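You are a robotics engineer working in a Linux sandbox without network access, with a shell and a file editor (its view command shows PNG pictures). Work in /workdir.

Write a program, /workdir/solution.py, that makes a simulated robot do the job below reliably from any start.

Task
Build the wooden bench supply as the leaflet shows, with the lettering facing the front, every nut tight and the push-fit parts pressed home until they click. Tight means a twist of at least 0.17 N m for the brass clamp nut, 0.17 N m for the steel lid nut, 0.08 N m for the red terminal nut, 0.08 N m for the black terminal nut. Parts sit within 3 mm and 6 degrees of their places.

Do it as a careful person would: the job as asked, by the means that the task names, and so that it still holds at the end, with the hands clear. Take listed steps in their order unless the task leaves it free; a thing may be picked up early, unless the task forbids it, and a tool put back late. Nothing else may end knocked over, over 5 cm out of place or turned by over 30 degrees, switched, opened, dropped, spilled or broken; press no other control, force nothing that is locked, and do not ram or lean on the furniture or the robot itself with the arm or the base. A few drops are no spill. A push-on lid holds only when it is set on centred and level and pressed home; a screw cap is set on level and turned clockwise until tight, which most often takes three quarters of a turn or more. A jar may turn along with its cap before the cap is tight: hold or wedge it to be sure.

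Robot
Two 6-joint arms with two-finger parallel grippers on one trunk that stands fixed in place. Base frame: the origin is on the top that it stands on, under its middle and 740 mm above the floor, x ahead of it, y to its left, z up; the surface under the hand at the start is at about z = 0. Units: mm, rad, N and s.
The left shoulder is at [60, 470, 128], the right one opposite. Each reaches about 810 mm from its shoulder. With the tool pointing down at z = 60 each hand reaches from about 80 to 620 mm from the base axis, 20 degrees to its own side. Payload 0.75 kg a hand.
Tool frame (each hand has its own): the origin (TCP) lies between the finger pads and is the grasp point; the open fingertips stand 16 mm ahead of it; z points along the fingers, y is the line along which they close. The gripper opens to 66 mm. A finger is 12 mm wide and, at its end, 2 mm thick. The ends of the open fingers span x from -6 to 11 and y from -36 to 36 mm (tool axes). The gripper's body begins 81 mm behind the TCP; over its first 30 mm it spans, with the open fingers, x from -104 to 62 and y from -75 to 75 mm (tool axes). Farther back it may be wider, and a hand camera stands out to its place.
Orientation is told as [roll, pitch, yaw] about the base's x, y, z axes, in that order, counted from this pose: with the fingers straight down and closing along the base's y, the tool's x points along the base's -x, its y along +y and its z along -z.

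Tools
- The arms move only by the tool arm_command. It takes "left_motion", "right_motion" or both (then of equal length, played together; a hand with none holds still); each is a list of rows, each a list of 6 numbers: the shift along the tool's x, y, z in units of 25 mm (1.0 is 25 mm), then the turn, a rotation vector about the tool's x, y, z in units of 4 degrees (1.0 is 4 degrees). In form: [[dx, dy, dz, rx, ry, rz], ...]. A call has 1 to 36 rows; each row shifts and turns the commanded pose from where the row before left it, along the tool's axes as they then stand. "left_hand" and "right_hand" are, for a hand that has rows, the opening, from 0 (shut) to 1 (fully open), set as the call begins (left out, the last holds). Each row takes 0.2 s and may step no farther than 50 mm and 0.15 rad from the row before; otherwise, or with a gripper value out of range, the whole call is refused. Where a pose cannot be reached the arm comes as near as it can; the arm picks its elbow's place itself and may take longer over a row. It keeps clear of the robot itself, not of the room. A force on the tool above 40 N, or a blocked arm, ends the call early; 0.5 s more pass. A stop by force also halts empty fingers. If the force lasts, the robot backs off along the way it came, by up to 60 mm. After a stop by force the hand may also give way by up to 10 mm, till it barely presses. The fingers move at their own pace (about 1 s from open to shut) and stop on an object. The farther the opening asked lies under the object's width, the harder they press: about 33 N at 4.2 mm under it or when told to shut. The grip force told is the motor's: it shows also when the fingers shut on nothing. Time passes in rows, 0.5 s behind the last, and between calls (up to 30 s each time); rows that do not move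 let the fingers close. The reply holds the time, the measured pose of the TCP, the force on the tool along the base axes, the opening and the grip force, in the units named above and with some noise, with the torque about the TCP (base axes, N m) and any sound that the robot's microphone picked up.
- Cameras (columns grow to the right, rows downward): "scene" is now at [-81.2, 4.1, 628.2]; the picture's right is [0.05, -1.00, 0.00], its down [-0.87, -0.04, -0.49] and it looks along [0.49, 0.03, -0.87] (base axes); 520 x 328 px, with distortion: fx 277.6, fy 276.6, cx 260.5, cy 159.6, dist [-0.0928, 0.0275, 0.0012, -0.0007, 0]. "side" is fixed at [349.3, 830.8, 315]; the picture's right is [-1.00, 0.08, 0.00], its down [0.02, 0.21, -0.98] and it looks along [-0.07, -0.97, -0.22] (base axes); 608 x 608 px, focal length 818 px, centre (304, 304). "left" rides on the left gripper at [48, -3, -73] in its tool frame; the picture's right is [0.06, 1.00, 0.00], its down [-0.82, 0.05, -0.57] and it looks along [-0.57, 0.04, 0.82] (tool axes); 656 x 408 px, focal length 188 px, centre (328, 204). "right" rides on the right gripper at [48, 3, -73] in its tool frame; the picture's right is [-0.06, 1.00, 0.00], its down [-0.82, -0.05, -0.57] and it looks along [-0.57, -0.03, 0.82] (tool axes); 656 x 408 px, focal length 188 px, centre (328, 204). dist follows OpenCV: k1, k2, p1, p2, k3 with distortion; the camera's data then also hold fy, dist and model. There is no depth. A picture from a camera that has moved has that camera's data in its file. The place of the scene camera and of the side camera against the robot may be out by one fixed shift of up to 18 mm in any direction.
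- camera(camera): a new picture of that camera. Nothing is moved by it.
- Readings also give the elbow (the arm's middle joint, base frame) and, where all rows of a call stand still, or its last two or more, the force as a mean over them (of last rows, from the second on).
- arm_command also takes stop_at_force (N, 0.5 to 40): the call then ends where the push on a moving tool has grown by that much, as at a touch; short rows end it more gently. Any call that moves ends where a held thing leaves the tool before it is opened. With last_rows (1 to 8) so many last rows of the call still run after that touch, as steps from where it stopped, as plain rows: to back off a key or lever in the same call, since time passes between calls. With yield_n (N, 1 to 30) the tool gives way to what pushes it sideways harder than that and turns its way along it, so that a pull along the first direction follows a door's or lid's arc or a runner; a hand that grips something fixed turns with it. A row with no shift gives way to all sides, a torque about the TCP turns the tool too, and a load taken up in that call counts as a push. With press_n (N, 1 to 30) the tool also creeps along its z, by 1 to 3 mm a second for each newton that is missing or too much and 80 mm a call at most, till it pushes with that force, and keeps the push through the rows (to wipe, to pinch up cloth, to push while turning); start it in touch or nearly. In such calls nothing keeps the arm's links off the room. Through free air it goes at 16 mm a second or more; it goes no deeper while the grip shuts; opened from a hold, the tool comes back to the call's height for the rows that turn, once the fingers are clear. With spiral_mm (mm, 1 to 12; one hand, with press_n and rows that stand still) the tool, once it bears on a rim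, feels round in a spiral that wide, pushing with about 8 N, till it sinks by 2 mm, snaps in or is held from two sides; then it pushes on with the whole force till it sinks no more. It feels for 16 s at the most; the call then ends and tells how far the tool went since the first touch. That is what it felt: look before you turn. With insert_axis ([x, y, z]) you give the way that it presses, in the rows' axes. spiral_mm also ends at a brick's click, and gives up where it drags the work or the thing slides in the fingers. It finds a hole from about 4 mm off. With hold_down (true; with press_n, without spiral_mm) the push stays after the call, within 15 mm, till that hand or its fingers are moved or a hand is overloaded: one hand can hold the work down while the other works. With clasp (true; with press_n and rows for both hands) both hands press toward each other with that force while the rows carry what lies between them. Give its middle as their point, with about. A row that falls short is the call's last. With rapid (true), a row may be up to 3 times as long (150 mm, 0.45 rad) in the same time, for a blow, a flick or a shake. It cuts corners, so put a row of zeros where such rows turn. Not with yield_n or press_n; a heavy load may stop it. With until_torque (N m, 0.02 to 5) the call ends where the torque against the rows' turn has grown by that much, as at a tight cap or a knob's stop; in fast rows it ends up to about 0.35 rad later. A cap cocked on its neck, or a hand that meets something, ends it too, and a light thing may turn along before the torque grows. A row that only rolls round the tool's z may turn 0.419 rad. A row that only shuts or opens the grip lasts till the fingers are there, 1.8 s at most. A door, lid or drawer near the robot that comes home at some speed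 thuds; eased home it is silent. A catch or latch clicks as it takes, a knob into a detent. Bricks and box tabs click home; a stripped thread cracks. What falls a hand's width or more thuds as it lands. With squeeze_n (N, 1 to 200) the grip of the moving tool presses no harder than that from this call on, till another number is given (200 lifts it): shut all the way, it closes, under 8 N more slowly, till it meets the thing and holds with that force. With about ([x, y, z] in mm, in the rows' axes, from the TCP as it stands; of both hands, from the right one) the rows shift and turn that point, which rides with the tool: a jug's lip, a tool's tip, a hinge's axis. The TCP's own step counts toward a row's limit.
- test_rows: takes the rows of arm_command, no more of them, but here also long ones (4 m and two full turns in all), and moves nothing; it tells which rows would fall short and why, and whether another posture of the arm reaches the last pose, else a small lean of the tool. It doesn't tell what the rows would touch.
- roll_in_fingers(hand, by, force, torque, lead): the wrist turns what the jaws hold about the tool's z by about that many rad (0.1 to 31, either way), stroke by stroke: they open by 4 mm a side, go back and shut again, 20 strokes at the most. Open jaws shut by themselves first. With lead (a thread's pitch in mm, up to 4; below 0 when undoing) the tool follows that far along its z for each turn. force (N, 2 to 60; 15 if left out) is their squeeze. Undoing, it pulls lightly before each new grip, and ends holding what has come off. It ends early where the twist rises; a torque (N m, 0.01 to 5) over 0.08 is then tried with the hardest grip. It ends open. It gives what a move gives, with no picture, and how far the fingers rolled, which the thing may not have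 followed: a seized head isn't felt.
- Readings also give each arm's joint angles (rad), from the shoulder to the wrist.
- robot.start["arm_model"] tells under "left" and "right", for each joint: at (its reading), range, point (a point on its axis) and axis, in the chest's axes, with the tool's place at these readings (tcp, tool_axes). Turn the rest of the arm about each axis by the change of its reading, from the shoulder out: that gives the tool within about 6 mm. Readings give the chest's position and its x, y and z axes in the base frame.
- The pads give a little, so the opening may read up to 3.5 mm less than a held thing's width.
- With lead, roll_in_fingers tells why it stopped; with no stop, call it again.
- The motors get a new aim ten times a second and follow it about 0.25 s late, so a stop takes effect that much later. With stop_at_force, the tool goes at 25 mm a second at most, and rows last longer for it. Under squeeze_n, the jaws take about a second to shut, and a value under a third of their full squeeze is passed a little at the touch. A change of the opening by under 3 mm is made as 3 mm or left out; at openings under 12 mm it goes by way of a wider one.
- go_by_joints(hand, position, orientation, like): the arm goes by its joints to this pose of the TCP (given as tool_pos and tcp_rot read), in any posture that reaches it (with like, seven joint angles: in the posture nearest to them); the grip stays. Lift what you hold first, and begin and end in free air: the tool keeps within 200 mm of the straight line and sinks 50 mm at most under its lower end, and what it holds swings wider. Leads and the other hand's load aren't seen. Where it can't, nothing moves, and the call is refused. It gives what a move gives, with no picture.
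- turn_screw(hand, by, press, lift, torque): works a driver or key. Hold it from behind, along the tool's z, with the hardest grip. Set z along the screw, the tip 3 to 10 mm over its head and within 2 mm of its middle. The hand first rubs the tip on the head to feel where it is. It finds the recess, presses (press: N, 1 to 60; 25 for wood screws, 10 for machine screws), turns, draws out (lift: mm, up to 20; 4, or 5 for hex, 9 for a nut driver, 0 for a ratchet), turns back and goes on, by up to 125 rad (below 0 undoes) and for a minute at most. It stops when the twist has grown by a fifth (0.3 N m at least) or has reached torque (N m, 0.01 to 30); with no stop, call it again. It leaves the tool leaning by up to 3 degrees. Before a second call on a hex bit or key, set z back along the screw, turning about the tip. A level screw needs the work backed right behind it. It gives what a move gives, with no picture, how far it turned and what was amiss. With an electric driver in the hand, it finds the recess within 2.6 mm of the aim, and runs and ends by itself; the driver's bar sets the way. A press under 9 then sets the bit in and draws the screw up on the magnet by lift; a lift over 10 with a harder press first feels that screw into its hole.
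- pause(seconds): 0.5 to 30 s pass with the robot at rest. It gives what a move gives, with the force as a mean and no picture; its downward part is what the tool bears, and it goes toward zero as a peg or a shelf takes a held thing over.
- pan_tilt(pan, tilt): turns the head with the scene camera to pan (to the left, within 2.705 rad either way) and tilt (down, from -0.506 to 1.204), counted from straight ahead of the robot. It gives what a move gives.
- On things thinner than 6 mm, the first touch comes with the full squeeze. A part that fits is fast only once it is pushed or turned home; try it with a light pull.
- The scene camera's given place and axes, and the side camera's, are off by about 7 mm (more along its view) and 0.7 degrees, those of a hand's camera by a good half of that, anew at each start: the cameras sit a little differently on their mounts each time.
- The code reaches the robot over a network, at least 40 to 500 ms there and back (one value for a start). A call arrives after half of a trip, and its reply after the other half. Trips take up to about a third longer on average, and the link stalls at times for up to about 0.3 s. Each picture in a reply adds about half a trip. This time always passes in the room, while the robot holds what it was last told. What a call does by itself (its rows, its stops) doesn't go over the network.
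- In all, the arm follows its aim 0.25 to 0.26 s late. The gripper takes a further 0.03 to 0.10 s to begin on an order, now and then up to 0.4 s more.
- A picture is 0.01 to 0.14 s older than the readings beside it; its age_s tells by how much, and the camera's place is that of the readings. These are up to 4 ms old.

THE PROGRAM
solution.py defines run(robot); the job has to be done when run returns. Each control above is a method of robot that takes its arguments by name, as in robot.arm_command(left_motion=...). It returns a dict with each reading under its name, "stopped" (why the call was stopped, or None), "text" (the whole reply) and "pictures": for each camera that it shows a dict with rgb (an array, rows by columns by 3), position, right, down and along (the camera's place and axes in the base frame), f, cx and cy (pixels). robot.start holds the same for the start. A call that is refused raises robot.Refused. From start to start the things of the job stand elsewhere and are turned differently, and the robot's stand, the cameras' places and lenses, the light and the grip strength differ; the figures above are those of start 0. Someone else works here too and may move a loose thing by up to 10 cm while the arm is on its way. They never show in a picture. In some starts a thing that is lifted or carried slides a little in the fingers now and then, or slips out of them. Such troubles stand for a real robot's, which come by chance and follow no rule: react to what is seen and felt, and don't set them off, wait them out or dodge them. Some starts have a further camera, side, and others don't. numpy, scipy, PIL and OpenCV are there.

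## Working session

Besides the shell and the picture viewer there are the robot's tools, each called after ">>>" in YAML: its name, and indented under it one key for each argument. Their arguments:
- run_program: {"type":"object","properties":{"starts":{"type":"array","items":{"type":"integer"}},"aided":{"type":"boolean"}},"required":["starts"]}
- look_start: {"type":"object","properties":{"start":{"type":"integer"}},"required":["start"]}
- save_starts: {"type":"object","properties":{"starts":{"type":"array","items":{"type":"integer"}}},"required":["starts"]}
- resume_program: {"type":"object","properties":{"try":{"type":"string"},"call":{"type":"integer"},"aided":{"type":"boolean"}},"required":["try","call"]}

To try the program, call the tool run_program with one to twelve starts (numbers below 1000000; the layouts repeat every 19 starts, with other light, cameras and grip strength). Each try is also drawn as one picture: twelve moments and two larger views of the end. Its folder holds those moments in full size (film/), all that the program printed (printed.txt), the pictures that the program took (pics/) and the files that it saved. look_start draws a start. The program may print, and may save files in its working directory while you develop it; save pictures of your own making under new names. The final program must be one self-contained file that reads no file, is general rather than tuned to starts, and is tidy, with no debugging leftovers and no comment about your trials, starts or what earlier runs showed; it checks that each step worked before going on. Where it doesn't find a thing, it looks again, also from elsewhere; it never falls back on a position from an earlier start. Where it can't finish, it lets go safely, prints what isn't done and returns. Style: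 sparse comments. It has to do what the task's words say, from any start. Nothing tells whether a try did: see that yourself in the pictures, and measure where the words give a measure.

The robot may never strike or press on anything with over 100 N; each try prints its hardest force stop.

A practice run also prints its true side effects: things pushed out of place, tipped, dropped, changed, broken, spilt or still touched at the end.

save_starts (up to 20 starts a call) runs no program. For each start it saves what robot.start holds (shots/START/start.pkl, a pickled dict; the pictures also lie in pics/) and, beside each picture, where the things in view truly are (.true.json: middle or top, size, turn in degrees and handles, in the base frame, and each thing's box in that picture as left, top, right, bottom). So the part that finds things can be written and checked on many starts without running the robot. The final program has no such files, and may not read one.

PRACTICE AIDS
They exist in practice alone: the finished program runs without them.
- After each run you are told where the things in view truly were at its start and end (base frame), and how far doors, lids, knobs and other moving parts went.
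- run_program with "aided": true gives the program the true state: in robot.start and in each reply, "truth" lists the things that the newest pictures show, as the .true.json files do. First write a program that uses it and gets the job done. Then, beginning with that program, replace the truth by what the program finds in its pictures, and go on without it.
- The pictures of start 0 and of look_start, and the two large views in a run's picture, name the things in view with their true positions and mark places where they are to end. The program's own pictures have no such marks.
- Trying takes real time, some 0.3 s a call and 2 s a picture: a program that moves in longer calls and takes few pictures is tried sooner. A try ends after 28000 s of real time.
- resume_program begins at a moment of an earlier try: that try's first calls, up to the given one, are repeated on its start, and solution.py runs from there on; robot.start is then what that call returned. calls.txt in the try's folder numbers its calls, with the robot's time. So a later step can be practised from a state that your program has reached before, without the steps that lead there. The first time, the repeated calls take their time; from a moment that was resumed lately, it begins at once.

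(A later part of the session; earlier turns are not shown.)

```bash
cd /workdir && cat src/m_seat.py && cat src/i_kit.py
```

```text
# ---------------------------------------------------------------- seating and fixing parts

PROBES = [(0, 0), (0, 0), *circle(0, 0, 1.4, 6), (0, 0), *circle(0, 0, 2.6, 9)]
EFFORTS = [(2, 0), (4, 0), (5, 1.2), (8, 2), (11, 2)]
PITCH, STROKES = 1.0, 26


class Assembly(Hands):
    """Bringing a held part onto its seat and fixing it there."""

    def observe(self, arm):
        view = arm.look()
        self.check_hold(arm, view, pushed=True)
        self.track(arm.held.host, [view], 1.5, search=False)
        if arm.held.thin:
            self.watch(arm)

    def watch(self, arm):
        """Has the other hand see from the side how a panel hangs over the case."""
        part, case, watcher = arm.held, self.world.case, self.other(arm)
        if watcher.parked:
            post = self.planner.lookout(watcher, arm)
            if not post:
                return
            watcher.grip(66)
            self.go(watcher, *post)
        view = watcher.look()
        view.hide([*watcher.bulk, *arm.bulk])
        others = [*self.world.near(case.middle, 200, case, *self.world.members[0]), (part.shape, part.pose)]
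        fit = Fit(self.world.work(), [view], case.pose, belief((3, 3, 2), (0.5, 0.5, 1)), others)
        if fit.score > 0.25:
            view.pose, view.tool = case.pose @ inv(fit.pose) @ view.pose, arm.pose
            self.check_hold(arm, view)

    @staticmethod
    def seat_pose(arm):
        """The tool's pose at which the held part sits on its seat."""
        return arm.held.seated @ inv(arm.held.local)

    def present(self, arm):
        """Brings the held part over its seat, with a first look at the work from a safe height."""
        part = arm.held
        self.park(self.other(arm))
        part.turn, = self.planner.seating(arm, part, arm.hold)[1] or (part.turn,)
        rise, views = part.entry + 16, []
        safe = self.world.case.top - apply(part.seated, part.shape.corners)[:, 2].min()
        for height in (safe, rise) if safe > rise + 20 else (rise,):
            for view in self.look_beside(arm, self.seat_pose(arm), height):
                self.check_hold(arm, view)
                views.append(view)
            if views:
                self.track(self.world.case, views)
        views.append(self.look_down(arm, self.seat_pose(arm), rise))
        self.check_hold(arm, views[-1])
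        self.track(part.host, views[-3 if part.name == 'lid' else -2:], search=len(views) == 1)
        if part.thin:
            self.watch(arm)

    def engage(self, arm):
        """Feels the held part into the mouth of its seat."""
        part = self.link.awaited = arm.held
        deep = part.entry - part.lead
        arm.line(raised(self.seat_pose(arm), part.entry + 9), 4.0)
        for k, probe in enumerate(PROBES):
            arm.close_in(shift(*probe, part.entry) @ self.seat_pose(arm), part.local[:3, 3], 3.0, 0.6, 7)
            arm.dip(np.clip(part.height - max(deep, part.entry - 2.5), 1, 9), 2)
            for mm, newtons, wiggle in ((0.5, 2.5, 2.5), (2, 5, 0), (2, 6, 2))[:3 if k % 3 == 1 else 2]:
                if part.height > deep and not part.fast:
                    arm.dip(mm, newtons, wiggle)
            if part.height < max(part.entry - 1.5, part.inside + 1) or k % 3 == 0:
                self.observe(arm)
            if part.engaged and not part.entered and part.height < part.entry - 1.2:
                arm.dip(2, 8, 1.5)
                self.observe(arm)
            if part.entered:
                return
            arm.dip(-5)
        raise Trouble(f'the {part.name} would not go in')

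    def lower(self, arm):
        """Takes an engaged part down its guide, and eases it on where it sticks."""
        part, stalls = arm.held, 0
        for _ in range(30):
            before = part.height
            if before < part.drop + 1.0 or stalls == len(EFFORTS):
                return
            if before > part.drop + 7 and stalls < 2:
                arm.line(raised(self.seat_pose(arm), max(before - 8, part.drop + 4)), 3.0, free=False)
                stalls = 1
            else:
                arm.dip(min(before - part.drop, 6), *EFFORTS[stalls])
            stalls = 0 if before - part.height > 4 else stalls + 1
            if stalls == 3 and part.height > part.drop + 4:
                self.observe(arm)
                arm.line(raised(self.seat_pose(arm), part.height + 1), 3.0, free=False)

    @staticmethod
    def push(arm, part, travel, most):
        """Pushes harder and harder, until the part clicks, the fingers slide or the force is at its limit."""
        for newtons, wiggle in ((5, 0), (10, 0), (13, 1), (18, 0), (23, 0), (27, 0), (31, 0), (36, 0), (42, 0), (50, 0)):
            if part.fast or arm.get('ft_force')[2] > most or travel() < -2:
                break
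            if not arm.dip(np.clip(travel(), 0, 2 if newtons > 5 else 8), newtons, wiggle):
                break

    def let_go(self, arm):
        part = arm.held
        self.release(arm, part.host)
        part.pose = raised(part.seated, 0 if part.fast else max(part.height, 0))
        arm.lift(max(part.top - arm.pose[2, 3] + 24, 30))

    def press(self, part, most):
        """Presses a part down with the fingertips; returns the arm that did it."""
        options = [(g.cost + reach_cost(arm.hand, part.pose @ g.pose), arm, g) for arm in self.arms for g in press_grips(part)]
        plan = cheapest(options, lambda arm, g: self.planner.crowding(part, part.pose, g, g.width))[1]
        if not plan:
            raise Trouble(f'the {part.name} cannot be pressed')
        arm, grip = plan
        self.inspect(part, self.approach(arm, part, grip))
        arm.grip(grip.width)
        arm.line(raised(part.pose @ grip.pose, 8), 6.0)
        arm.close_in(part.pose @ grip.pose, within=0.8, tries=4)
        bottom = (part.seated @ grip.pose)[2, 3] - 3.5
        self.push(arm, part, lambda: max(arm.pose[2, 3] - bottom, 0), most)
        arm.relax()
        arm.lift(30)
        return arm

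    def inspect(self, part, views):
        """Sees how a part lies on its seat."""
        case, covers = self.world.case, part.name == 'lid'
        if covers:
            seen = self.fit(part, views, belief((6, 6, 3), 3), part.pose, spans=(12, 6, 3)).pose
            case.pose = shift(*seen[:2, 3], case.pose[2, 3]) @ spin(Z, heading(seen[:3, 0]))
        self.track(part.host, views, 2.0, search=not covers)
        prior = belief((1.5, 1.5, 3), (2, 2, 0.1 if part.turns is ANY_TURN else 2))
        guesses = [raised(part.seated, z) for z in {3, round(part.height), *range(0, int(part.entry), 6)}]
        fit = max((self.fit(part, views, prior, g, spans=(6, 3, 2)) for g in guesses), key=lambda f: f.score)
        part.pose = fit.pose
        if fit.score < 0.08 or not part.engaged:
            part.lose()
            raise Trouble(f'the {part.name} is not on its seat')
        return fit

    def seen_home(self, arm, part, mm, degrees):
        arm.grip(66)
        self.inspect(part, [arm.look(), *self.look_beside(arm, arm.pose, 0)])
        _, high, turned = part.misfit(part.pose)
        return high < mm and turned < degrees

    def secure(self, part):
        """Presses a part that was let go, until it is heard or seen to be home."""
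        for most, mm in ((12 + 4 * part.thin, 2.0), (20 + 4 * part.thin, 2.6)) if part.way == 'set' else ((29, None), (37, 1.5)):
            arm = self.press(part, most)
            if part.fast or mm and self.seen_home(arm, part, mm, 4.5):
                return
        raise Trouble(f'the {part.name} did not go home')

    def nut_height(self, arm, nut):
        """Looks at a nut that stands free on its stud."""
        view = arm.look()
        self.track(nut.host, [view], 2.0)
        guesses = [nut.pose, *(raised(nut.seated, z) for z in np.arange(0, nut.entry + 2, 2))]
        fits = [self.fit(nut, [view], belief((0.4, 0.4, 2.5), 0.3), g, spans=(4, 2)) for g in guesses]
        nut.pose = max(fits, key=lambda f: f.score - 0.005 * abs(nut.misfit(f.pose)[1] - nut.height)).pose
        height = nut.height
        nut.pose = raised(nut.seated, max(height, 0))
        return height

    def screw(self, arm, nut):
        """Runs an engaged nut down stroke by stroke, until it resists on its seat again and again."""
        height, grip, halted = nut.height, arm.hold, False
        askew = gap6(inv(grip.pose), nut.local)
        centred = norm(askew[:2]) < 1.3 and tilt_of(nut.pose[:3, 2], -arm.pose[:3, 2]) < 4
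        for k in range(STROKES):
            start = arm.rolled
            try:
                if k > 2 and height > nut.drop - 0.8 and not halted:
                    arm.dip(0.5, 4, 1.5, gap=0)
                tight = centred and self.stroke(arm, nut, 0 if halted else height)
            finally:
                height -= PITCH * (arm.rolled - start) / (2 * np.pi)
                nut.attach(nut.host, raised(nut.seat, max(height, 0)))
                arm.held = None
            halted, centred, nut.resisted = centred and arm.rolled < ROLL - 0.35, True, tight * (nut.resisted + 1)
            arm.relax()
            if tight:
                arm.grip(grip.width + 8)
                if nut.resisted > 1 and height < 2.6 or nut.resisted > 2 and height < 4:
                    return arm.lift(30)
            arm.roll(-ROLL, gap=grip.width + 8)
            height = self.nut_height(arm, nut)
            self.regrip(arm, nut, grip)
        raise Trouble(f'the {nut.name} did not come tight')

    def regrip(self, arm, nut, grip):
        T = nut.pose @ grip.pose
        T = T @ spin(Z, heading(T[:3, :3].T @ arm.pose[:3, 0]))
        if norm(gap6(arm.pose @ shift(z=12), T @ shift(z=12))[:3] * (1, 1, 0.5)) > 0.9 or tilt_of(T[:3, 2], arm.pose[:3, 2]) > 2:
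            arm.close_in(T, within=0.5, tries=3)
        arm.held = nut
        nut.attach(arm)

    def stroke(self, arm, nut, height):
        """Turns a nut, slowly where it may meet its seat; tells whether it bore its torque with a margin."""
        quick = min(arm.rolled + (height - 1.6) / PITCH * 2 * np.pi, ROLL)
        arm.dip(0.5, 5, gap=0)
        free = arm.roll(max(quick, arm.rolled + 0.1), 0.2, still=2, until_torque=0.12)
        if free and height > 2.1:
            arm.drags.append(arm.twist)
        drag = np.median(arm.drags or [0.11])
        while arm.rolled < ROLL - 0.35 and nut.misfit(nut.pose)[0] < 3:
            if (not free or arm.twist > drag + 0.07) and self.tighten(arm, nut, drag):
                return True
            free = arm.roll(min(arm.rolled + 1, ROLL), 0.06, until_torque=0.07)
        return False

    @staticmethod
    def tighten(arm, nut, drag):
        """Turns on in small steps while the twist beyond the wrist's own drag is short of the nut's torque."""
        arm.dip(0, 6)
        aim, most = arm.rolled + 0.02, 0.0
        for _ in range(5):
            aim += 0.04
            arm.roll(aim, 0.04, still=3)
            most = max(most, arm.twist - drag)
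            if most > 1.2 * nut.torque + 0.05:
                break
        return most > nut.torque
# ---------------------------------------------------------------- the parts and their places

ROUND = [rot(Z * a * DEG) @ Y for a in range(0, 180, 15)]
ANY_TURN = range(0, 360, 15)
EITHER_WAY = UPRIGHT, ON_SIDE


class Thing:
    """A shape with a pose that rides on a parent: another thing, an arm, or none for the table.

    rests: the ways in which it may lie, the usual one first; racked: where the rack may hold it.
    A pinch is (point, closing axes, width).
    """

    def __init__(self, name, solids, pinches=(), rests=(UPRIGHT,), racked=None, rolls=False):
        self.name, self.shape = name, Shape(solids, matt=name == 'transformer')
        self.pinches, self.rests, self.racked, self.rolls = pinches, [self.grounded(T) for T in rests], racked, rolls
        self.parent, self.local, self.last_seen = None, None, None
        self.way, self.turns, self.done, self.thin = 'set', (0,), False, False

    @property
    def pose(self):
        return self.local if self.parent is None else self.parent.pose @ self.local

    @pose.setter
    def pose(self, T):
        self.local = T if self.parent is None else inv(self.parent.pose) @ T

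    @property
    def middle(self):
        return apply(self.pose, self.shape.middle)

    @property
    def top(self):
        return apply(self.pose, self.shape.corners)[:, 2].max()

    def grounded(self, T):
        """The pose of like tilt in which the thing lies on the table, over the origin."""
        return shift(*-apply(T, self.shape.middle)[:2], -apply(T, self.shape.corners)[:, 2].min()) @ T

    def nearest_rest(self, T):
        """The pose on the table that is most like T."""
        ups = [rest[2, :3] for rest in self.rests] + [T[2, :3] * (1, 1, 0)] * int(self.rolls and abs(T[2, 2]) < 0.7)
        R = lean(T[:3, :3] @ min(ups, key=lambda up: tilt_of(up, T[2, :3])), Z) @ T[:3, :3]
        return shift(*apply(T, self.shape.middle)[:2]) @ self.grounded(frame(R=R))

    def looks_round(self, T):
        return self.turns is ANY_TURN and abs(T[2, 2]) > 0.9

    def attach(self, parent, local=None):
        self.local = (self.pose if parent is None else inv(parent.pose) @ self.pose) if local is None else local
        self.parent = parent

    def lose(self):
        self.last_seen = self.pose
        self.parent, self.local = None, None


class Part(Thing):
    """A part with its seat on a host.

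    way: how it is fixed; entry: how far above the seat it first meets the host; lead: how much deeper it is surely in;
    turns: the turns that fit; drop: how far above the seat it slides on by itself or meets its thread;
    low: pinches that leave its top free for the other hand; spare: pinches that only serve to carry it.
    """

    def __init__(self, name, solids, host, seat, way, entry, lead, pinches, turns=(0,), low=(), spare=(),
                 torque=0.0, drop=0.0, **more):
        super().__init__(name, solids, pinches, **more)
        self.host, self.seat, self.way, self.entry, self.lead = host, shift(*seat), way, entry, lead
        self.turns, self.turn, self.low, self.spare, self.torque, self.drop = turns, 0, low, spare, torque, drop
        self.thin, self.inside = pinches[0][2] < 4, max(entry - 0.8 * lead, drop + 1.5)
        self.fast, self.resisted = False, 0

    @property
    def seated(self):
        return self.host.pose @ self.seat @ spin(Z, self.turn)

    @property
    def height(self):
        return (inv(self.seated) @ self.pose)[2, 3]

    @property
    def lift(self):
        """How far its most raised corner is above its place."""
        return (apply(inv(self.seated) @ self.pose, self.shape.corners) - self.shape.corners)[:, 2].max()

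    def misfit(self, T):
        """How far a pose is beside the seat, above it, and turned from it in degrees."""
        D = inv(self.seated) @ T
        turned = 0 if self.turns is ANY_TURN else min(abs(wrap(heading(D[:3, 0]) + self.turn - a)) for a in self.turns)
        return norm(D[:2, 3]), D[2, 3], max(tilt_of(D[:3, 2]), turned)

    @property
    def engaged(self):
        """Whether the part is in the mouth of its seat or deeper."""
        aside, high, turned = self.misfit(self.pose)
        return aside < 4 and -5 < high < self.inside + self.lead / 2 and turned < 12

    @property
    def entered(self):
        """Whether it is so deep that it stays when let go."""
        return self.fast or self.engaged and self.height < self.inside and self.lift < self.inside + max(0.4 * self.lead, 0.8)


def round_part(name, solids, host, seat, way, entry, lead, *heights, rests=(UPRIGHT, ON_SIDE, UPSIDE_DOWN), **more):
    width = 2 * max(norm(s.low[:, :2], axis=1).mean() for s in solids) - 0.2
    pinches = [((0, 0, height), ROUND, width) for height in heights]
    return Part(name, solids, host, seat, way, entry, lead, pinches, ANY_TURN, rests=rests, rolls=True, **more)


def panel(name, colour, case, y, slot, **more):
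    return Part(name, [box(-69.5, 69.5, -1.5, 1.5, 0, 60, colour)], case, (0, y, 12), 'set', 60, 5,
                [((x, 0, 30), [Y], 3) for x in (0, -20, 20)], low=[((x, 0, 48), [Y], 3) for x in (-45, 45)],
                drop=16, rests=(), racked=shift(0, slot, 6), **more)


def kit():
    """The case and its parts, in the leaflet's order."""
    case = Thing('case', case_solids(), [((70.5 * k, y, 62), [X], 9) for y in (0, -30, 25) for k in SIDES])
    board = Part('board', board_solids(), case, (0, -36, 22.6), 'set', 6, 3, [((0, -11, 8), [X], 9.6), ((0, -11, 10), [Y], 15.4)])
    lid = Part('lid', lid_solids(), case, (0, 0, 78), 'set', 20, 5, [((x, 34.5, 22.5), [Y], 11.5) for x in (0, -10, 10)])
    parts = [
        round_part('transformer', transformer_solids(), case, (0, 42, 13), 'set', 44, 5, 20, rests=EITHER_WAY),
        round_part('disc', disc_solids(), case, (0, 42, 43), 'set', 14, 4, 3, 5.2, drop=3.5, racked=shift(-28, -209, 16)),
        round_part('brass nut', nut_solids(11.65, 4.3, 16, BRASS), case, (0, 42, 47), 'screw', 10, 2, 10.5, torque=0.17, drop=6.5),
        board,
        Part('heat sink', sink_solids(), board, (24, 0, 0), 'push', 5, 3, [((0, 2, 23), [X], 32)],
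             low=[((0, 1, 6), [X], 32)], spare=[((0, 3, 15), [Z], 30)], rests=[spin(X, 103), spin(X, -90)]),
        Part('capacitor', capacitor_solids(), board, (-22, 0, 0), 'push', 5, 3, [((0, 0, 23), ROUND, 22)],
             low=[((0, 0, 6), ROUND, 22)], rests=[ON_SIDE], rolls=True),
        panel('back panel', BLACK, case, 79, 45, turns=(0, 180)),
        panel('front panel', CREAM, case, -79, 0),
        lid,
        *(round_part('lid nut', nut_solids(10.68, 4, 15, STEEL), lid, (54 * k, 62, 0), 'screw', 14.3, 4, 10,
                     torque=0.17, drop=3) for k in SIDES),
        Part('outlet', plug_solids((11.8, 8, 8), (9.9, 6, 12), BLUE), lid, (8, -12, 0), 'push', 12, 4,
             [((0, 0, 6), [Y], 16), ((0, 0, 6), [X], 23.6)], (0, 180), spare=[((0, 3, -2), [Z], 20)],
             rests=[spin(X, 79), UPRIGHT, UPSIDE_DOWN]),
        Part('voltmeter', voltmeter_solids(), lid, (-35.65, -12, 0), 'push', 14, 4, [((0, 0, 6), [Y], 29.8), ((0, 0, 6), [X], 48.6)],
             rests=[UPRIGHT, spin(X, 82), spin(X, -82), UPSIDE_DOWN]),
        Part('switch', switch_solids(), lid, (43.85, -12, 0), 'push', 12, 4, [((0, 0, 6), [Y], 22), ((0, 0, 6), [X], 16)],
             spare=[((3, 0, -1), [Z], 22)], rests=[spin(Y, -82), UPRIGHT, spin(Y, 82)]),
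        *(round_part(name, nut_solids(8.1, 0.1, 13, colour), lid, (x, -58, 9.3), 'screw', 5.2, 1, 9, rests=EITHER_WAY,
                     torque=0.08, drop=5) for name, colour, x in (('red nut', RED, -48), ('black nut', BLACK, -8))),
        round_part('knob', knob_solids(), lid, (44, -58, 2), 'push', 11.5, 2.5, 11)]
    return case, parts
```

```bash
cd /workdir && cat src/g_arm.py && cat src/a_base.py
```

```text
# ---------------------------------------------------------------- driving an arm

STIFFNESS = 200000.0


class Trouble(Exception):
    """A step did not work out."""


class Link:
    """The robot and its newest readings."""

    def __init__(self, robot):
        self.robot, self.reply, self.awaited = robot, robot.start, None

    def ask(self, control, **arguments):
        """Calls a control, and marks the awaited part as fast if it is heard to click."""
        try:
            reply = getattr(self.robot, control)(**arguments)
        except self.robot.Refused as error:
            raise Trouble(f'{control} was refused: {error}')
        if self.awaited and any(sound in reply['text'] for sound in ('click', 'snap')):
            self.awaited.fast = True
        return reply

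    def call(self, control, **arguments):
        self.reply = self.ask(control, **arguments)
        return self.reply

    def picture(self, camera):
        return self.ask('camera', camera=camera)['pictures'][camera]


class Arm:
    """One arm. Its poses are true ones: the readings plus the calibrated joint offsets."""

    def __init__(self, link, hand):
        self.link, self.hand = link, hand
        self.offsets, self.mount, self.gains = np.zeros(6), np.eye(4), np.ones(3)
        self.camera = inv(self.read_pose()) @ View(link.reply['pictures'][hand]).pose
        self.aim, self.held, self.hold, self.width = self.reading(), None, None, 0.0
        self.drags = []

    def get(self, name):
        return np.array(self.link.reply[f'{self.hand}_{name}'])

    def read_pose(self):
        return frame(self.get('tool_pos'), Rotation.from_euler('xyz', self.get('tcp_rot')).as_matrix() @ DOWN)

    def reading(self):
        q = joints(self.hand, self.read_pose())
        return np.delete(self.get('joint angles'), 2) if q is None else q

    @property
    def q(self):
        return self.reading() + self.offsets

    @property
    def pose(self):
        return forward(self.hand, self.q)

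    @property
    def gap(self):
        return self.width if self.held else float(self.get('finger_gap'))

    @property
    def parked(self):
        return norm(gap6(self.pose, home(self.hand))[:3]) < 30

    @property
    def bulk(self):
        return [(fingers(round(self.gap)), self.pose), (gripper_body(), self.pose)]

    def friction(self, q):
        """How far each motor's aim must lead before the joint follows; at the shoulder it grows with the load."""
        reach = UPPER * np.sin(q[1] + CRANK) + FORE / 2 * np.sin(q[1] + q[2])
        return np.array([4.0, 2.8 + 0.024 * abs(reach), 4.0, 2.0, 1.5, 4.0]) / 1000

    def solve(self, T):
        if slack(self.hand, T) < -0.2:
            raise Trouble(f'the {self.hand} arm cannot reach {T[:3, 3].round()}')
        return joints(self.hand, T)

    def send(self, rows, aim, **options):
        """One call of the arm; tells whether nothing stopped it, and raises Trouble if the held part is gone."""
        reply = self.link.call('arm_command', **{f'{self.hand}_motion': np.array(rows).tolist()}, **options)
        stopped = reply['stopped'] or 'out of reach' in reply['text']
        self.aim = self.reading() if stopped else aim
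        if self.held and self.get('finger_gap') < max(0.8 * self.width - 3, 0.5):
            part, self.held = self.held, None
            part.lose()
            raise Trouble(f'the {part.name} slipped out of the fingers')
        return not stopped

    def play(self, aims, **options):
        """Sends the motors through some joint aims, one row each; tells whether nothing stopped them."""
        aims = np.clip(aims, JOINT_LOW + 0.01, JOINT_HIGH - 0.01)
        aims = [q for a, b in zip([self.aim, *aims], aims) for q in self.leg(a, b, 48.0, 0.145)]
        for k in range(0, len(aims), 36):
            chain = [self.aim, *aims[k:k + 36]]
            poses = [forward(self.hand, q) for q in chain]
            steps = [inv(A) @ B for A, B in zip(poses, poses[1:])]
            if not self.send([[*(D[:3, 3] / 25), *(rotvec(D) / (4 * DEG))] for D in steps], chain[-1], **options):
                return False
        return True

    def follow(self, path, free=True, **options):
        """Takes the joints along a path, with each aim ahead by the joint's friction."""
        last, lead, aims = self.q, self.aim - self.reading(), []
        way, friction = np.zeros(6), self.friction(path[-1])
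        for q in path:
            moves = np.abs(q - last) > 0.0005 + 0.1 * friction
            way, last = np.where(moves, np.sign(q - last), way), np.where(moves, q, last)
            aims.append(last - self.offsets + np.where(way == 0, lead, way * friction))
        done = self.play(aims + aims[-1:], **options)
        if done and free:
            lead = self.aim - self.reading()
            self.aim -= np.where(way == 0, lead - np.clip(lead, -friction, friction), 0.8 * (lead - way * friction))
        return done

    def leg(self, start, goal, mm, rad):
        """Joint angles from start to goal, in steps that shift and turn the tool by no more than this."""
        count, excess = 1, 1.0
        while excess >= 1:
            count = int(np.ceil(count * excess))
            path = np.linspace(start, goal, count + 1)
            frames = [forward(self.hand, q) for q in path]
            steps = np.array([gap6(A, B) for A, B in zip(frames, frames[1:])])
            excess = max(norm(steps[:, :3], axis=1).max() / mm, norm(steps[:, 3:], axis=1).max() / rad,
                         np.abs(path[1] - path[0]).max() / (1.2 * rad)) + 1e-6
        return list(path[1:])

    def joint_path(self, poses, pace):
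        goals = [self.solve(T) for T in poses]
        return [q for a, b in zip([self.q, *goals], goals) for q in self.leg(a, b, pace, 0.12)]

    def move(self, *poses, pace=36.0, **options):
        """Goes through some poses, resting at each so that no corner is cut."""
        goals, path = [self.solve(T) for T in poses], []
        for a, b in zip([self.q, *goals], goals):
            path += [a, a][:len(path)] + self.leg(a, b, pace, 0.12)
        return self.follow(path, **options)

    def line(self, T, pace=8.0, **options):
        start = self.pose
        way = gap6(start, T)
        count = int(max(norm(way[:3]) / pace, norm(way[3:]) / 0.1)) + 1
        return self.follow([self.solve(nudge(start, way * (k + 1) / count)) for k in range(count)], **options)

    def lift(self, mm, pace=6.0):
        self.line(within_reach(self.hand, raised(self.pose, mm), OVERSTRETCHED), pace)

    def settle(self, T, within=0.9):
        for _ in range(4):
            if norm(gap6(self.pose @ shift(z=12), T @ shift(z=12))[:3]) > within:
                self.follow([self.solve(T)])

    def fine_step(self, T, point):
        """The step of the shoulder and the wrist that brings a point of the tool and its heading to pose T."""
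        spot, q, which = shift(*point), self.q, [1, 3, 4, 5]
        for _ in range(2):
            here, J = forward(self.hand, q), jacobian(self.hand, q)[:, which]
            J = np.r_[J[:3] + np.cross(J[3:].T, here[:3, :3] @ point).T, J[5:]]
            q[which] += np.linalg.solve(J, gap6(here @ spot, T @ spot)[[0, 1, 2, 5]])
        return q - self.q, -1 / J[2, 0]

    def close_in(self, T, point=(0, 0, 12), above=0.0, within=0.4, tries=6):
        """Comes down to some height over a pose, on the arc along which the shoulder alone reaches it."""
        q = self.solve(T)
        per_mm = self.fine_step(T, point)[1] * np.eye(6)[1]
        for _ in range(3):
            self.follow(self.leg(self.q, q - per_mm * (above + 5), 4.0, 0.1))
            if np.abs(self.fine_step(T, point)[0][3:5]).max() < 0.015:
                break
        for k in range(tries):
            step = self.fine_step(T, point)[0] - per_mm * above
            aside, high = 215 * norm(step[3:5]), step[1] / per_mm[1]
            if aside < within * (1 + 0.1 * k) and -1.2 < high < 0.8:
                break
            step[1] *= not -1.2 < high < 0.8
            self.follow([self.q + step])
        return 215 * norm(self.fine_step(T, point)[0][3:5])

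    def dip(self, mm, newtons=0.0, wiggle=0.0, gap=None):
        """Lowers the tool by the shoulder alone, and on by what makes it push, while the wrist circles and twists by some mm."""
        J = jacobian(self.hand, self.q)
        lever = -J[2, 1]
        step = np.eye(6)[1] * (mm / lever + newtons * lever / STIFFNESS)
        path = [self.q + step * k for k in np.linspace(0, 1, min(int(abs(step[1] * lever) / 2), 6) + 2)[1:]]
        for k in range(1, 22 * (wiggle > 0)):
            size = wiggle * min(k / 11, 1, (21 - k) / 3)
            aside = np.linalg.solve(J[:2, 3:5], size * np.array([np.cos(k * 0.9), np.sin(k * 0.9)]))
            path.append(self.q + step + np.r_[0, 0, 0, aside, 0.02 * size * np.sin(k * 1.3)])
        if gap is None:
            return self.follow(path, free=False)
        return self.follow([self.q] + path, free=False, **{f'{self.hand}_hand': gap / 66})

    def relax(self):
        """Takes back whatever the motors push with."""
        rest = 0.3 * self.friction(self.q)
        self.play([self.reading() + np.clip(self.aim - self.reading(), -rest, rest)] * 2)

    def roll(self, to, pace=0.4, gap=None, still=0, **options):
        """Sets the grip, then turns the last joint alone to a clockwise angle; tells whether nothing stopped it."""
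        way = to - SIDE[self.hand] * self.aim[5]
        count = min(int(abs(way) / pace) + 1, 32)
        rows = [[0, 0, 0, 0, 0, way / count / (4 * DEG)]] * count
        rows += [[0] * 6] * still
        if gap is not None:
            rows, options[f'{self.hand}_hand'] = [[0] * 6] * 2 + rows, gap / 66
        return self.send(rows, np.r_[self.aim[:5], SIDE[self.hand] * to], **options)

    @property
    def rolled(self):
        return SIDE[self.hand] * self.reading()[5]

    @property
    def twist(self):
        """The clockwise torque that the last joint gives."""
        return -self.get('wrist_torque') @ self.read_pose()[:3, 2]

    def grip(self, gap, **options):
        self.play([self.aim], **{f'{self.hand}_hand': float(np.clip(gap / 66, 0, 1))}, **options)
        return float(self.get('finger_gap'))

    def look(self):
        view = View(self.link.picture(self.hand), self.gains)
        view.arm, view.gap = self, round(self.gap * 2) / 2
        view.reading = joints(self.hand, view.pose @ inv(self.camera))
        return self.locate(view)

    def locate(self, view):
        """Places a view by the present calibration and marks the fingers in it."""
        view.tool = forward(self.hand, view.reading + self.offsets)
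        view.pose = view.tool @ self.mount @ self.camera
        view.hide([(fingers(view.gap), view.tool)])
        return view
"""Builds the wooden bench supply with two arms, guided by the hand cameras."""
import contextlib
import copy
import functools
import itertools

import cv2
import numpy as np
from scipy.optimize import least_squares
from scipy.spatial.transform import Rotation

DEG = np.pi / 180
X, Y, Z = np.eye(3)
DOWN = np.diag([-1.0, 1.0, -1.0])
norm = np.linalg.norm


def unit(v):
    return np.asarray(v, float) / max(norm(v), 1e-9)


def rot(v):
    return cv2.Rodrigues(np.asarray(v, float))[0]


def rotvec(R):
    return Rotation.from_matrix(R[:3, :3]).as_rotvec()


def frame(p=(0, 0, 0), R=None):
    T = np.eye(4)
    T[:3, 3] = p
    if R is not None:
        T[:3, :3] = R[:3, :3]
    return T


def spin(axis, degrees):
    return frame(R=rot(np.asarray(axis, float) * degrees * DEG))


def shift(x=0.0, y=0.0, z=0.0):
    return frame((x, y, z))


def inv(T):
    return frame(-T[:3, :3].T @ T[:3, 3], T[:3, :3].T)


def apply(T, points):
    return np.asarray(points, float) @ T[:3, :3].T + T[:3, 3]


def nudge(T, d):
    """Shifts and turns a pose about its own origin, in the outer frame's axes."""
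    return frame(T[:3, 3] + d[:3], rot(d[3:]) @ T[:3, :3])


def gap6(A, B):
    """The nudge that takes pose A to pose B."""
    return np.r_[B[:3, 3] - A[:3, 3], rotvec(B[:3, :3] @ A[:3, :3].T)]


def raised(T, mm):
    return shift(z=mm) @ T


def wrap(a, period=360.0):
    return (a + period / 2) % period - period / 2


def heading(v):
    return np.arctan2(v[1], v[0]) / DEG


def tilt_of(v, axis=Z):
    return np.arccos(np.clip(unit(v) @ unit(axis), -1, 1)) / DEG


def lean(a, b):
    """The least rotation that takes direction a to direction b."""
    return rot(unit(np.cross(a, b)) * tilt_of(a, b) * DEG)
```

```bash
cd /workdir && cat src/k_plan.py && cat src/j_world.py
```

```text
# ---------------------------------------------------------------- choosing grips

LEANS = (0, 7, -7, 14, -14, 21, -21, 28, -28, 35, -35, 42, -42)
SPARE, ROLL = 13, 2.8


class Grip:
    """A way to hold a part: the tool's pose in the part's frame, the width held, and a cost."""

    def __init__(self, point, axis, approach, width, cost, pad):
        R = np.c_[np.cross(axis, approach), axis, approach]
        self.point, self.width, self.cost = point, width, cost
        self.pose = frame(point - R @ (pad, 0, 12), R)
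        self.opening = min(width + SPARE, 66)


def grips(part, pinches, down=-Z, leans=LEANS, pad=2.0):
    """Grips that come from the direction down, in the part's frame, leaning about their closing axis."""
    found = []
    for rank, (point, axes, width) in enumerate(pinches):
        for axis in (sign * a for a in axes for sign in SIDES if abs(a @ down) < 0.35):
            straight = unit(down - (down @ axis) * axis)
            found += [Grip(np.array(point, float), axis, rot(axis * a * DEG) @ straight, width,
                           0.7 * rank + 0.1 * abs(a) + 3 * abs(axis @ down), pad) for a in leans]
    return found


def turning_grips(part, P, Q):
    """Grips that can lift a part from pose P and lay it down in pose Q."""
    far = tilt_of(P[2, :3], Q[2, :3]) > 45
    found = grips(part, [*part.pinches, *part.low, *part.spare], -unit(P[2, :3] + Q[2, :3]), LEANS[:5] if far else LEANS)
    return [g for g in found if max(abs(T[2, :3] @ g.pose[:3, 1]) for T in (P, Q)) < 0.3]


@functools.lru_cache(None)
def seat_grips(part):
    return grips(part, part.pinches, leans=(0,), pad=0.0) if part.way == 'screw' else grips(part, part.pinches, leans=LEANS[:-2])


def press_grips(part):
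    """Poses of the nearly shut fingertips just over the top of a part, toward its higher end unless it is a push fit."""
    (_, y, _), axes, width = part.pinches[0]
    slope = (inv(part.seated) @ part.pose)[2] / DEG
    y = {'lid': y, 'board': 11 * np.clip(slope[1] / 2, -1, 1)}.get(part.name, 0)
    end = 0.6 * part.shape.corners[:, 0].max()
    places = [0] if part.way == 'push' else [end * np.clip(slope[0], -1, 1), np.copysign(end, slope[0])]
    tops = [100 - part.shape.cast(np.array([x + 1e-3, y + 1e-3, 100.0]), -Z[None])[0][0] for x in places]
    axes = axes if part.way == 'push' else [X, Y][:1 + (width > 6)]
    return grips(part, [((x, y, top + 8), axes, 5) for x, top in zip(places, tops)], leans=LEANS[:7], pad=3.8)


def reach_cost(hand, T, rise=25, roll=0.0, stretched=STRETCHED):
    """What it costs an arm to work at a pose and above it; infinite out of reach."""
    least = min(slack(hand, T, stretched), slack(hand, raised(T, rise), stretched))
    return np.inf if least < 0 else 10 * max(0.15 - least, 0) + 0.2 * abs(joints(hand, T)[5] - roll)


def stretch(nut, seat):
    """How far the nearer arm has to stretch from shoulder to wrist to hold a nut over its seat."""
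    return min(norm(seat[:3, 3] + Z * (HAND + nut.entry + 35) - shoulder(hand)) for hand in SIDE)


def cheapest(options, more):
    """The option of least cost among (cost, ...), where more(option) adds a slow part to the cost."""
    best, least = None, np.inf
    for option in sorted(options, key=lambda o: o[0]):
        if option[0] >= least:
            break
        cost = option[0] + more(*option[1:])
        if cost < least:
            best, least = option[1:], cost
    return least, best


def few(options, more, count):
    """For each arm, the first few of some (cost, arm, ...) whose slow cost is finite, with that cost added."""
    found = []
    for option in sorted(options, key=lambda o: o[0]):
        if option[0] < np.inf and sum(f[1] is option[1] for f in found) < count:
            found += [(option[0] + cost, *option[1:]) for cost in [more(*option[1:])] if cost < np.inf]
    return found


def backed(T, mm):
    return T @ shift(z=-mm)


class Planner:
    def __init__(self, world, arms):
        self.world, self.arms = world, arms

    def crowding(self, part, P, grip, opening):
        """The cost of coming down on a part at pose P with a grip; infinite if the hand would hit something."""
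        obstacles, cost = self.world.placed(part), 0.0
        for rise in (0, 12, 30, 60):
            T = raised(P @ grip.pose, rise)
            rooms = self.world.hand_rooms(T, opening, obstacles)
            if min(rooms.min(), self.world.hand_rooms(T, opening, [(part.shape, P)]).min()) < 0:
                return np.inf
            cost = max(cost, 0.06 * (np.maximum(6 - rooms, 0) ** 2).sum())
        return cost

    def pick_cost(self, part, grip, P=None):
        return self.crowding(part, part.pose if P is None else P, grip, grip.opening)

    def seating(self, arm, part, grip):
        """The cost of seating a part held with a grip, and the best turn."""
        roll = -ROLL * SIDE[arm.hand] * (part.way == 'screw')
        seats = {turn: raised(part.host.pose @ part.seat @ spin(Z, turn), part.drop) for turn in part.turns}
        far = part.way == 'screw' and stretch(part, seats[0]) > 590
        rise, limit = (part.entry + 9 - part.drop, OVERSTRETCHED) if far else (part.entry + 12, STRETCHED)
        options = [(reach_cost(arm.hand, S @ grip.pose, rise, roll, limit), turn) for turn, S in seats.items()]
        return cheapest(options, lambda turn: self.crowding(part, seats[turn], grip, grip.width + 9))

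    def direct(self, part):
        """The best (arm, grip) that takes a part from where it stands straight to its seat."""
        if tilt_of(part.pose[:3, 2]) > 30:
            return np.inf, None
        options = [(grip.cost + reach_cost(arm.hand, part.pose @ grip.pose), arm, grip) for arm in self.arms for grip in seat_grips(part)]

        def more(arm, grip):
            cost = self.seating(arm, part, grip)[0]
            return cost + self.pick_cost(part, grip) if cost < np.inf else cost
        return cheapest(options, more)

    def finals(self, part, count=4):
        """Some good (cost, arm, grip) for seating a part."""
        options = [(g.cost, arm, g) for arm in self.arms for g in seat_grips(part)]
        if part.turns is ANY_TURN:
            options = [o for o in options if abs(o[2].pose[1, 1]) > 0.999]
        return few(options, lambda arm, grip: self.seating(arm, part, grip)[0], count)

    def picks(self, part, P, among, count=4):
        """Some good (cost, arm, grip) for lifting a part from pose P."""
        options = [(g.cost + reach_cost(arm.hand, P @ g.pose), arm, g) for arm in self.arms for g in among]
        return few(options, lambda arm, grip: self.pick_cost(part, grip, P), count)

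    def meeting(self, part, giver, given, taken):
        """The cost of passing a part from one grip to another, and the part's pose for it."""
        least = np.inf
        for (a, gap_a), (b, gap_b) in itertools.permutations(((given, given.opening), (taken, taken.opening))):
            body = [(s, a.pose) for s in (fingers(round(a.width)), gripper_body())]
            for back, gap in ((0, b.width), (0, gap_b), (12, gap_b), (35, gap_b)):
                points, berth = hand_points(round(gap))
                points = apply(backed(b.pose, back), points)
                least = min(least, *((s.distance(apply(inv(T), points)) - 2 * berth + 0.8).min() for s, T in body))
        if least < 0.5:
            return np.inf, None
        taker, = [arm for arm in self.arms if arm is not giver]
        across, down = unit(given.pose[:3, 2] - taken.pose[:3, 2]), unit(given.pose[:3, 2] + taken.pose[:3, 2])
        level = np.c_[Y * SIDE[giver.hand], -Z, -X * SIDE[giver.hand]] @ np.c_[across, down, np.cross(across, down)].T
        poses = [shift(x, 0, 215) @ spin(Z, a) @ spin(Y, b) @ frame(R=level) for x in (170, 240) for a in (0, -25, 25) for b in (0, -25, 25)]
        costs = [reach_cost(giver.hand, H @ given.pose) + reach_cost(taker.hand, H @ taken.pose) for H in poses]
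        return min(costs) + 0.3 * max(5 - least, 0) ** 2, poses[np.argmin(costs)]

    def handover(self, part, picks=None):
        """The best (giver, its grip, the taker's grip, meeting pose), among some (cost, giver, grip)."""
        finals = self.finals(part, 8)
        picks = picks or self.picks(part, part.pose, grips(part, part.low, -part.pose[2, :3]), 14)
        options = [(a + b, giver, given, taken) for a, giver, given in picks for b, taker, taken in finals if taker is not giver]
        cost, best = cheapest(options, lambda *option: self.meeting(part, *option)[0])
        return cost, best and (*best, self.meeting(part, *best)[1])

    def parting(self, disc, board):
        """The best (arm, its grip on the board, the other's grip on the disc, meeting pose) for pulling the two apart."""
        x, y, _ = (inv(board.pose) @ disc.pose)[:3, 3]
        out = board.pose[:3, 1] * y if abs(y) - 21 > abs(x) - 52 else board.pose[:3, 0] * x
        disc.pose = disc.pose @ spin(Z, heading(out @ disc.pose[:3, :3]))
        options = []
        for cost, arm, grip in self.picks(board, board.pose, grips(board, board.pinches), 12):
            given = copy.copy(grip)
            given.pose = inv(disc.pose) @ board.pose @ grip.pose
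            cost += 3 * (1 - abs(given.pose[0, 1]))
            options += [(cost, arm, given, taken, grip) for taken in grips(disc, [((16.5, 0, 1.1), [Z], 2.2)], -X, (0,), 3.8)]
        best = cheapest(options, lambda *option: self.meeting(disc, *option[:3])[0])[1]
        return best and (best[0], best[3], best[2], self.meeting(disc, *best[:3])[1])

    def spots(self, part):
        """Places on the table with room around a part."""
        grid = np.mgrid[90:430:20, -420:421:20, 10:11].reshape(3, -1).T.astype(float)
        room = np.min([shape.distance(apply(inv(T), grid), 150.0) for shape, T in self.world.placed(part)], 0) - part.shape.radius
        room = np.minimum(room, 45) - 0.2 * np.maximum(norm(grid[:, None] - [shoulder(h) for h in SIDE], axis=2).min(1) - 480, 0)
        found = []
        for k in np.argsort(-room + 0.03 * np.abs(grid[:, 1])):
            if room[k] > 14 and len(found) < 24 and all(norm(grid[k] - p) > 45 for _, p in found):
                found.append((0.08 * (45 - room[k]), grid[k]))
        return [(cost, shift(*p[:2])) for cost, p in found]

    def staging(self, part, rest, then=None):
        """The best (arm, grip, pose) for laying a part down in a rest, where one of some (cost, arm, grip) can take it next."""
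        picks, options = self.picks(part, part.pose, turning_grips(part, part.pose, rest)), []
        for (cost, spot), yaw in itertools.product(self.spots(part) if picks else (), range(0, 360, 30)):
            Q = spot @ spin(Z, yaw) @ rest
            steps = [min(((c + reach_cost(arm.hand, Q @ g.pose), arm, g) for c, arm, g in among), key=lambda o: o[0])
                     for among in (picks, then) if among]
            options.append((cost + sum(step[0] for step in steps), *steps[0][1:], Q, steps[-1][2]))
        cost, best = cheapest(options, lambda arm, grip, Q, after: sum(self.pick_cost(part, g, Q) for g in (grip, after)))
        return cost, best and best[:3]

    def aside(self, part):
        return self.staging(part, part.grounded(part.nearest_rest(part.pose)))

    def resting(self, arm):
        """The best pose for laying down the part that an arm holds, as it is held."""
        part = arm.held
        rests = [*part.rests, part.grounded(part.pose)]
        places = [(cost + 10 * (rest is rests[-1]), spot @ spin(Z, yaw) @ rest)
                  for cost, spot in self.spots(part) for yaw in range(0, 360, 45) for rest in rests]
        options = [(cost + reach_cost(arm.hand, Q @ inv(part.local)), Q) for cost, Q in [*places, (2, part.last_seen)]]
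        return cheapest(options, lambda Q: self.pick_cost(part, arm.hold, Q))[1]

    def closer(self, part):
        """The best (arm, grip, pose) that leaves a part easier to take for its seat."""
        rests = [part.grounded(part.nearest_rest(part.pose)), *part.rests]
        rests = [R for R in rests if tilt_of(R[2, :3], part.pose[2, :3]) < 105]
        for rest in sorted(rests, key=lambda R: tilt_of(R[:3, 2]) // 60 + tilt_of(R[2, :3], part.pose[2, :3]) / 200):
            if tilt_of(rest[:3, 2]) < 30:
                then = self.finals(part)
            elif part.low:
                takers = {taker for _, taker, _ in self.finals(part, 1)}
                then = [(g.cost, arm, g) for arm in self.arms if takers - {arm} for g in grips(part, part.low, -rest[2, :3], (0, 21, -21))]
            else:
                better = min((R for R in part.rests if tilt_of(R[2, :3], rest[2, :3]) < 105), key=lambda R: tilt_of(R[:3, 2]))
                then = [(g.cost, arm, g) for arm in self.arms for g in turning_grips(part, rest, better)]
            cost, best = self.staging(part, rest, sorted(then, key=lambda o: o[0])[:8])
            if best:
                return cost, best
        return np.inf, None

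    def lookout(self, watcher, arm):
        """A pose from which one hand sees the face of the panel that the other lowers."""
        part = arm.held
        own, options = heading(shoulder(watcher.hand) - part.middle), []
        for turn, far, pitch in itertools.product(range(-75, 76, 15), (170, 200, 240), (-10, -25)):
            out = rot(Z * (own + turn) * DEG) @ X
            T = tool(part.middle + far * out + 30 * Z, own + turn + 180, pitch)
            options.append((reach_cost(watcher.hand, T) + far / 50 + 2 / (0.1 + abs(out @ part.pose[:3, 1])), T))
        obstacles = [*self.world.placed(), *((shape, raised(T, -z)) for shape, T in arm.bulk for z in (0, 35, 70))]
        return cheapest(options, lambda T: 0 if self.world.hand_rooms(T, 66, obstacles).min() > MARGIN else np.inf)[1]

    def strain(self, C):
        """How far the seats still to be reached lie beyond the arms' easy reach, with the case at pose C."""
        seats = [(part, C @ (np.eye(4) if part.host is self.world.case else part.host.seat) @ part.seat)
                 for part in self.world.parts if part.way == 'screw' and not part.done]
        return sum(max(stretch(*seat) - 578, 0) for seat in seats)

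    def case_move(self):
        """(arm, grip, pose) for sliding the case within reach, or None if that gains nothing."""
        case = self.world.case
        if self.strain(case.pose) < 8 or self.world.part('lid').done:
            return None
        loose = [(t.shape, t.pose) for t in self.world.things if t.local is not None and t.parent is None and t is not case]
        rim = case.shape.skin(6.0)
        rim = np.r_[rim, rim[rim[:, 2] < 5] * (1, 1, 0) + Z * 8][(np.abs(np.r_[rim, rim[rim[:, 2] < 5]][:, :2]) > (74, 84)).any(1)]
        steps = [np.array([x, y, 0, 0, 0, a * DEG]) for x in range(-42, 15, 7) for y in range(-42, 43, 7) for a in (0, -8, 8, -16, 16)]
        before = gap6(self.world.case_start, case.pose)
        steps = [d for d in steps if not d.any() or norm((before + d)[:2]) < 40 and abs(before[5] + d[5]) < 20 * DEG]
        options = [(self.strain(nudge(case.pose, d)) + 0.05 * norm(d[:3]) + 8 * abs(d[5]), d) for d in steps]

        def room(T):
            return min(shape.distance(apply(inv(P) @ T, rim)).min() for shape, P in loose)

        needed = min(room(case.pose) - 0.5, 7)
        cost, best = cheapest(options, lambda d: 0 if all(room(nudge(case.pose, d * k)) > needed for k in (1, 0.66, 0.33)) else np.inf)
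        if cost > self.strain(case.pose) - 3:
            return None
        goal = nudge(case.pose, best[0])
        picks = [(c + reach_cost(arm.hand, goal @ g.pose), arm, g) for c, arm, g in self.picks(case, case.pose, grips(case, case.pinches))]
        cost, best = cheapest(picks, lambda arm, grip: self.pick_cost(case, grip, goal))
        return best and (*best, goal)
# ---------------------------------------------------------------- clearance and paths

MARGIN = 14.0


@functools.lru_cache(None)
def hand_points(gap):
    """Points on the gripper, and the berth that each one needs."""
    points = np.r_[fingers(gap).skin(3.0), gripper_body().skin(9.0)]
    return points, 0.4 + 0.04 * (16.5 - points[:, 2])


class World:
    """What is known of the things on the table."""

    def __init__(self):
        self.case, self.parts = kit()
        self.rack, self.stand = Thing('rack', rack_solids()), Thing('stand', stand_solids())
        self.stand.pose = np.eye(4)
        self.things = [self.case, *self.parts, self.rack, self.stand]
        self.members, self.case_start = ((), self.case.shape), None

    def part(self, name):
        return next(part for part in self.parts if part.name == name)

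    def work(self):
        """The case with all that is fixed to it, as one shape."""
        members = tuple(p for p in self.parts if p.done)
        if members != self.members[0]:
            solids = [s.moved(inv(self.case.pose) @ t.pose) for t in (self.case, *members) for s in t.shape.solids]
            self.members = members, Shape(solids)
        return self.members[1]

    def add_fixture(self, name, solids):
        self.things.append(Thing(name, solids))
        self.things[-1].pose = np.eye(4)

    def placed(self, *without):
        """(shape, pose) of every thing whose place is known and that no hand holds."""
        return [(t.shape, t.pose) for t in self.things
                if t.local is not None and t not in without and not isinstance(t.parent, Arm)]

    def near(self, point, reach, *without):
        return [(s, T) for s, T in self.placed(*without) if norm(apply(T, s.middle) - point) < s.radius + reach]

    def loose(self, near, reach):
        """The other parts that lie about within reach of a thing, the nearest first."""
        gaps = [(p.shape.distance(apply(inv(p.pose) @ near.pose, near.shape.skin(5.0)), reach).min(), p)
                for p in self.parts if p is not near and p.local is not None and p.parent is None]
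        return [p for gap, p in sorted(gaps, key=lambda g: g[0]) if gap < reach]

    def alike(self, part):
        """The other parts of about its size whose places are known."""
        return [p for p in self.parts if p is not part and p.local is not None and abs(p.shape.radius - part.shape.radius) < 4]

    @staticmethod
    def rise(thing, T, shape, P):
        """How far a thing must rise from pose T to lie on top of a shape at pose P."""
        points = apply(T, thing.shape.skin(5.0))
        sky = points.mean(0) + 3000 * Z
        depth = shape.cast(apply(inv(P), sky), (points - sky) @ P[:3, :3])[0]
        return 3000 * (1 - np.percentile(np.minimum(depth, 1), 4))

    def support(self, thing, T):
        others = self.near(apply(T, thing.shape.middle), thing.shape.radius, thing)
        return max((self.rise(thing, T, shape, P) for shape, P in others), default=0.0)

    def covers(self, part):
        """The loose parts that lie on a part."""
        return [p for p in self.loose(part, 8.0)
                if p.middle[2] > part.middle[2] + 2 and self.rise(part, part.pose, p.shape, p.pose) > 0]

    def wedged(self, part):
        """Whether this is the disc, with the board's edge caught on its hub."""
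        board = self.part('board')
        if part.name != 'disc' or board.local is None:
            return False
        x, y, z = (inv(board.pose) @ part.pose)[:3, 3]
        return abs(x) < 60 and abs(y) < 29 and -5.2 < z < 0

    @staticmethod
    def rooms(points, berth, obstacles):
        """The spare room between some points and the table and each obstacle."""
        middle = (points.min(0) + points.max(0)) / 2
        reach = norm(points - middle, axis=1).max() + 28
        return np.array([(points[:, 2] - berth).min()] + [
            (shape.distance(apply(inv(T), points), 28.0) - berth).min()
            for shape, T in obstacles if norm(apply(T, shape.middle) - middle) < reach + shape.radius])

    def hand_rooms(self, T, gap, obstacles, held=None):
        points, berth = hand_points(round(gap))
        if held:
            skin = apply(held.local, held.shape.skin(5.0))
            points, berth = np.r_[points, skin], np.r_[berth, np.full(len(skin), 2.0)]
        return self.rooms(apply(T, points), berth, obstacles)

    def room(self, arm, T, obstacles):
        return self.hand_rooms(T, arm.gap, obstacles, arm.held).min()

    def route(self, arm, goal, more=()):
        """Poses that lead an arm to the goal clear of everything; near the ends it may be as close as they are."""
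        obstacles, start = [*self.placed(), *more], arm.pose
        ends = [(T[:3, 3], self.room(arm, T, obstacles)) for T in (start, goal)]
        best, most = [], -np.inf
        for rise in (None, 0, 35, 70, 110, 160):
            level = max(start[2, 3], goal[2, 3]) + (rise or 0)
            via = [] if rise is None else [within_reach(arm.hand, raised(T, level - T[2, 3]))
                                           for T in (start, goal) if level > T[2, 3] + 1]
            if all(slack(arm.hand, T) > -0.1 for T in via):
                spare = np.inf
                for T in (forward(arm.hand, q) for q in arm.joint_path(via + [goal], 14.0)):
                    needed = min(MARGIN, *(r - 1.5 + 0.5 * norm(T[:2, 3] - p[:2]) for p, r in ends))
                    spare = min(spare, self.room(arm, T, obstacles) - needed)
                    if spare < min(most, 0):
                        break
                if spare > most:
                    best, most = via, spare
                if spare >= 0:
                    break
        return best + [goal]
```

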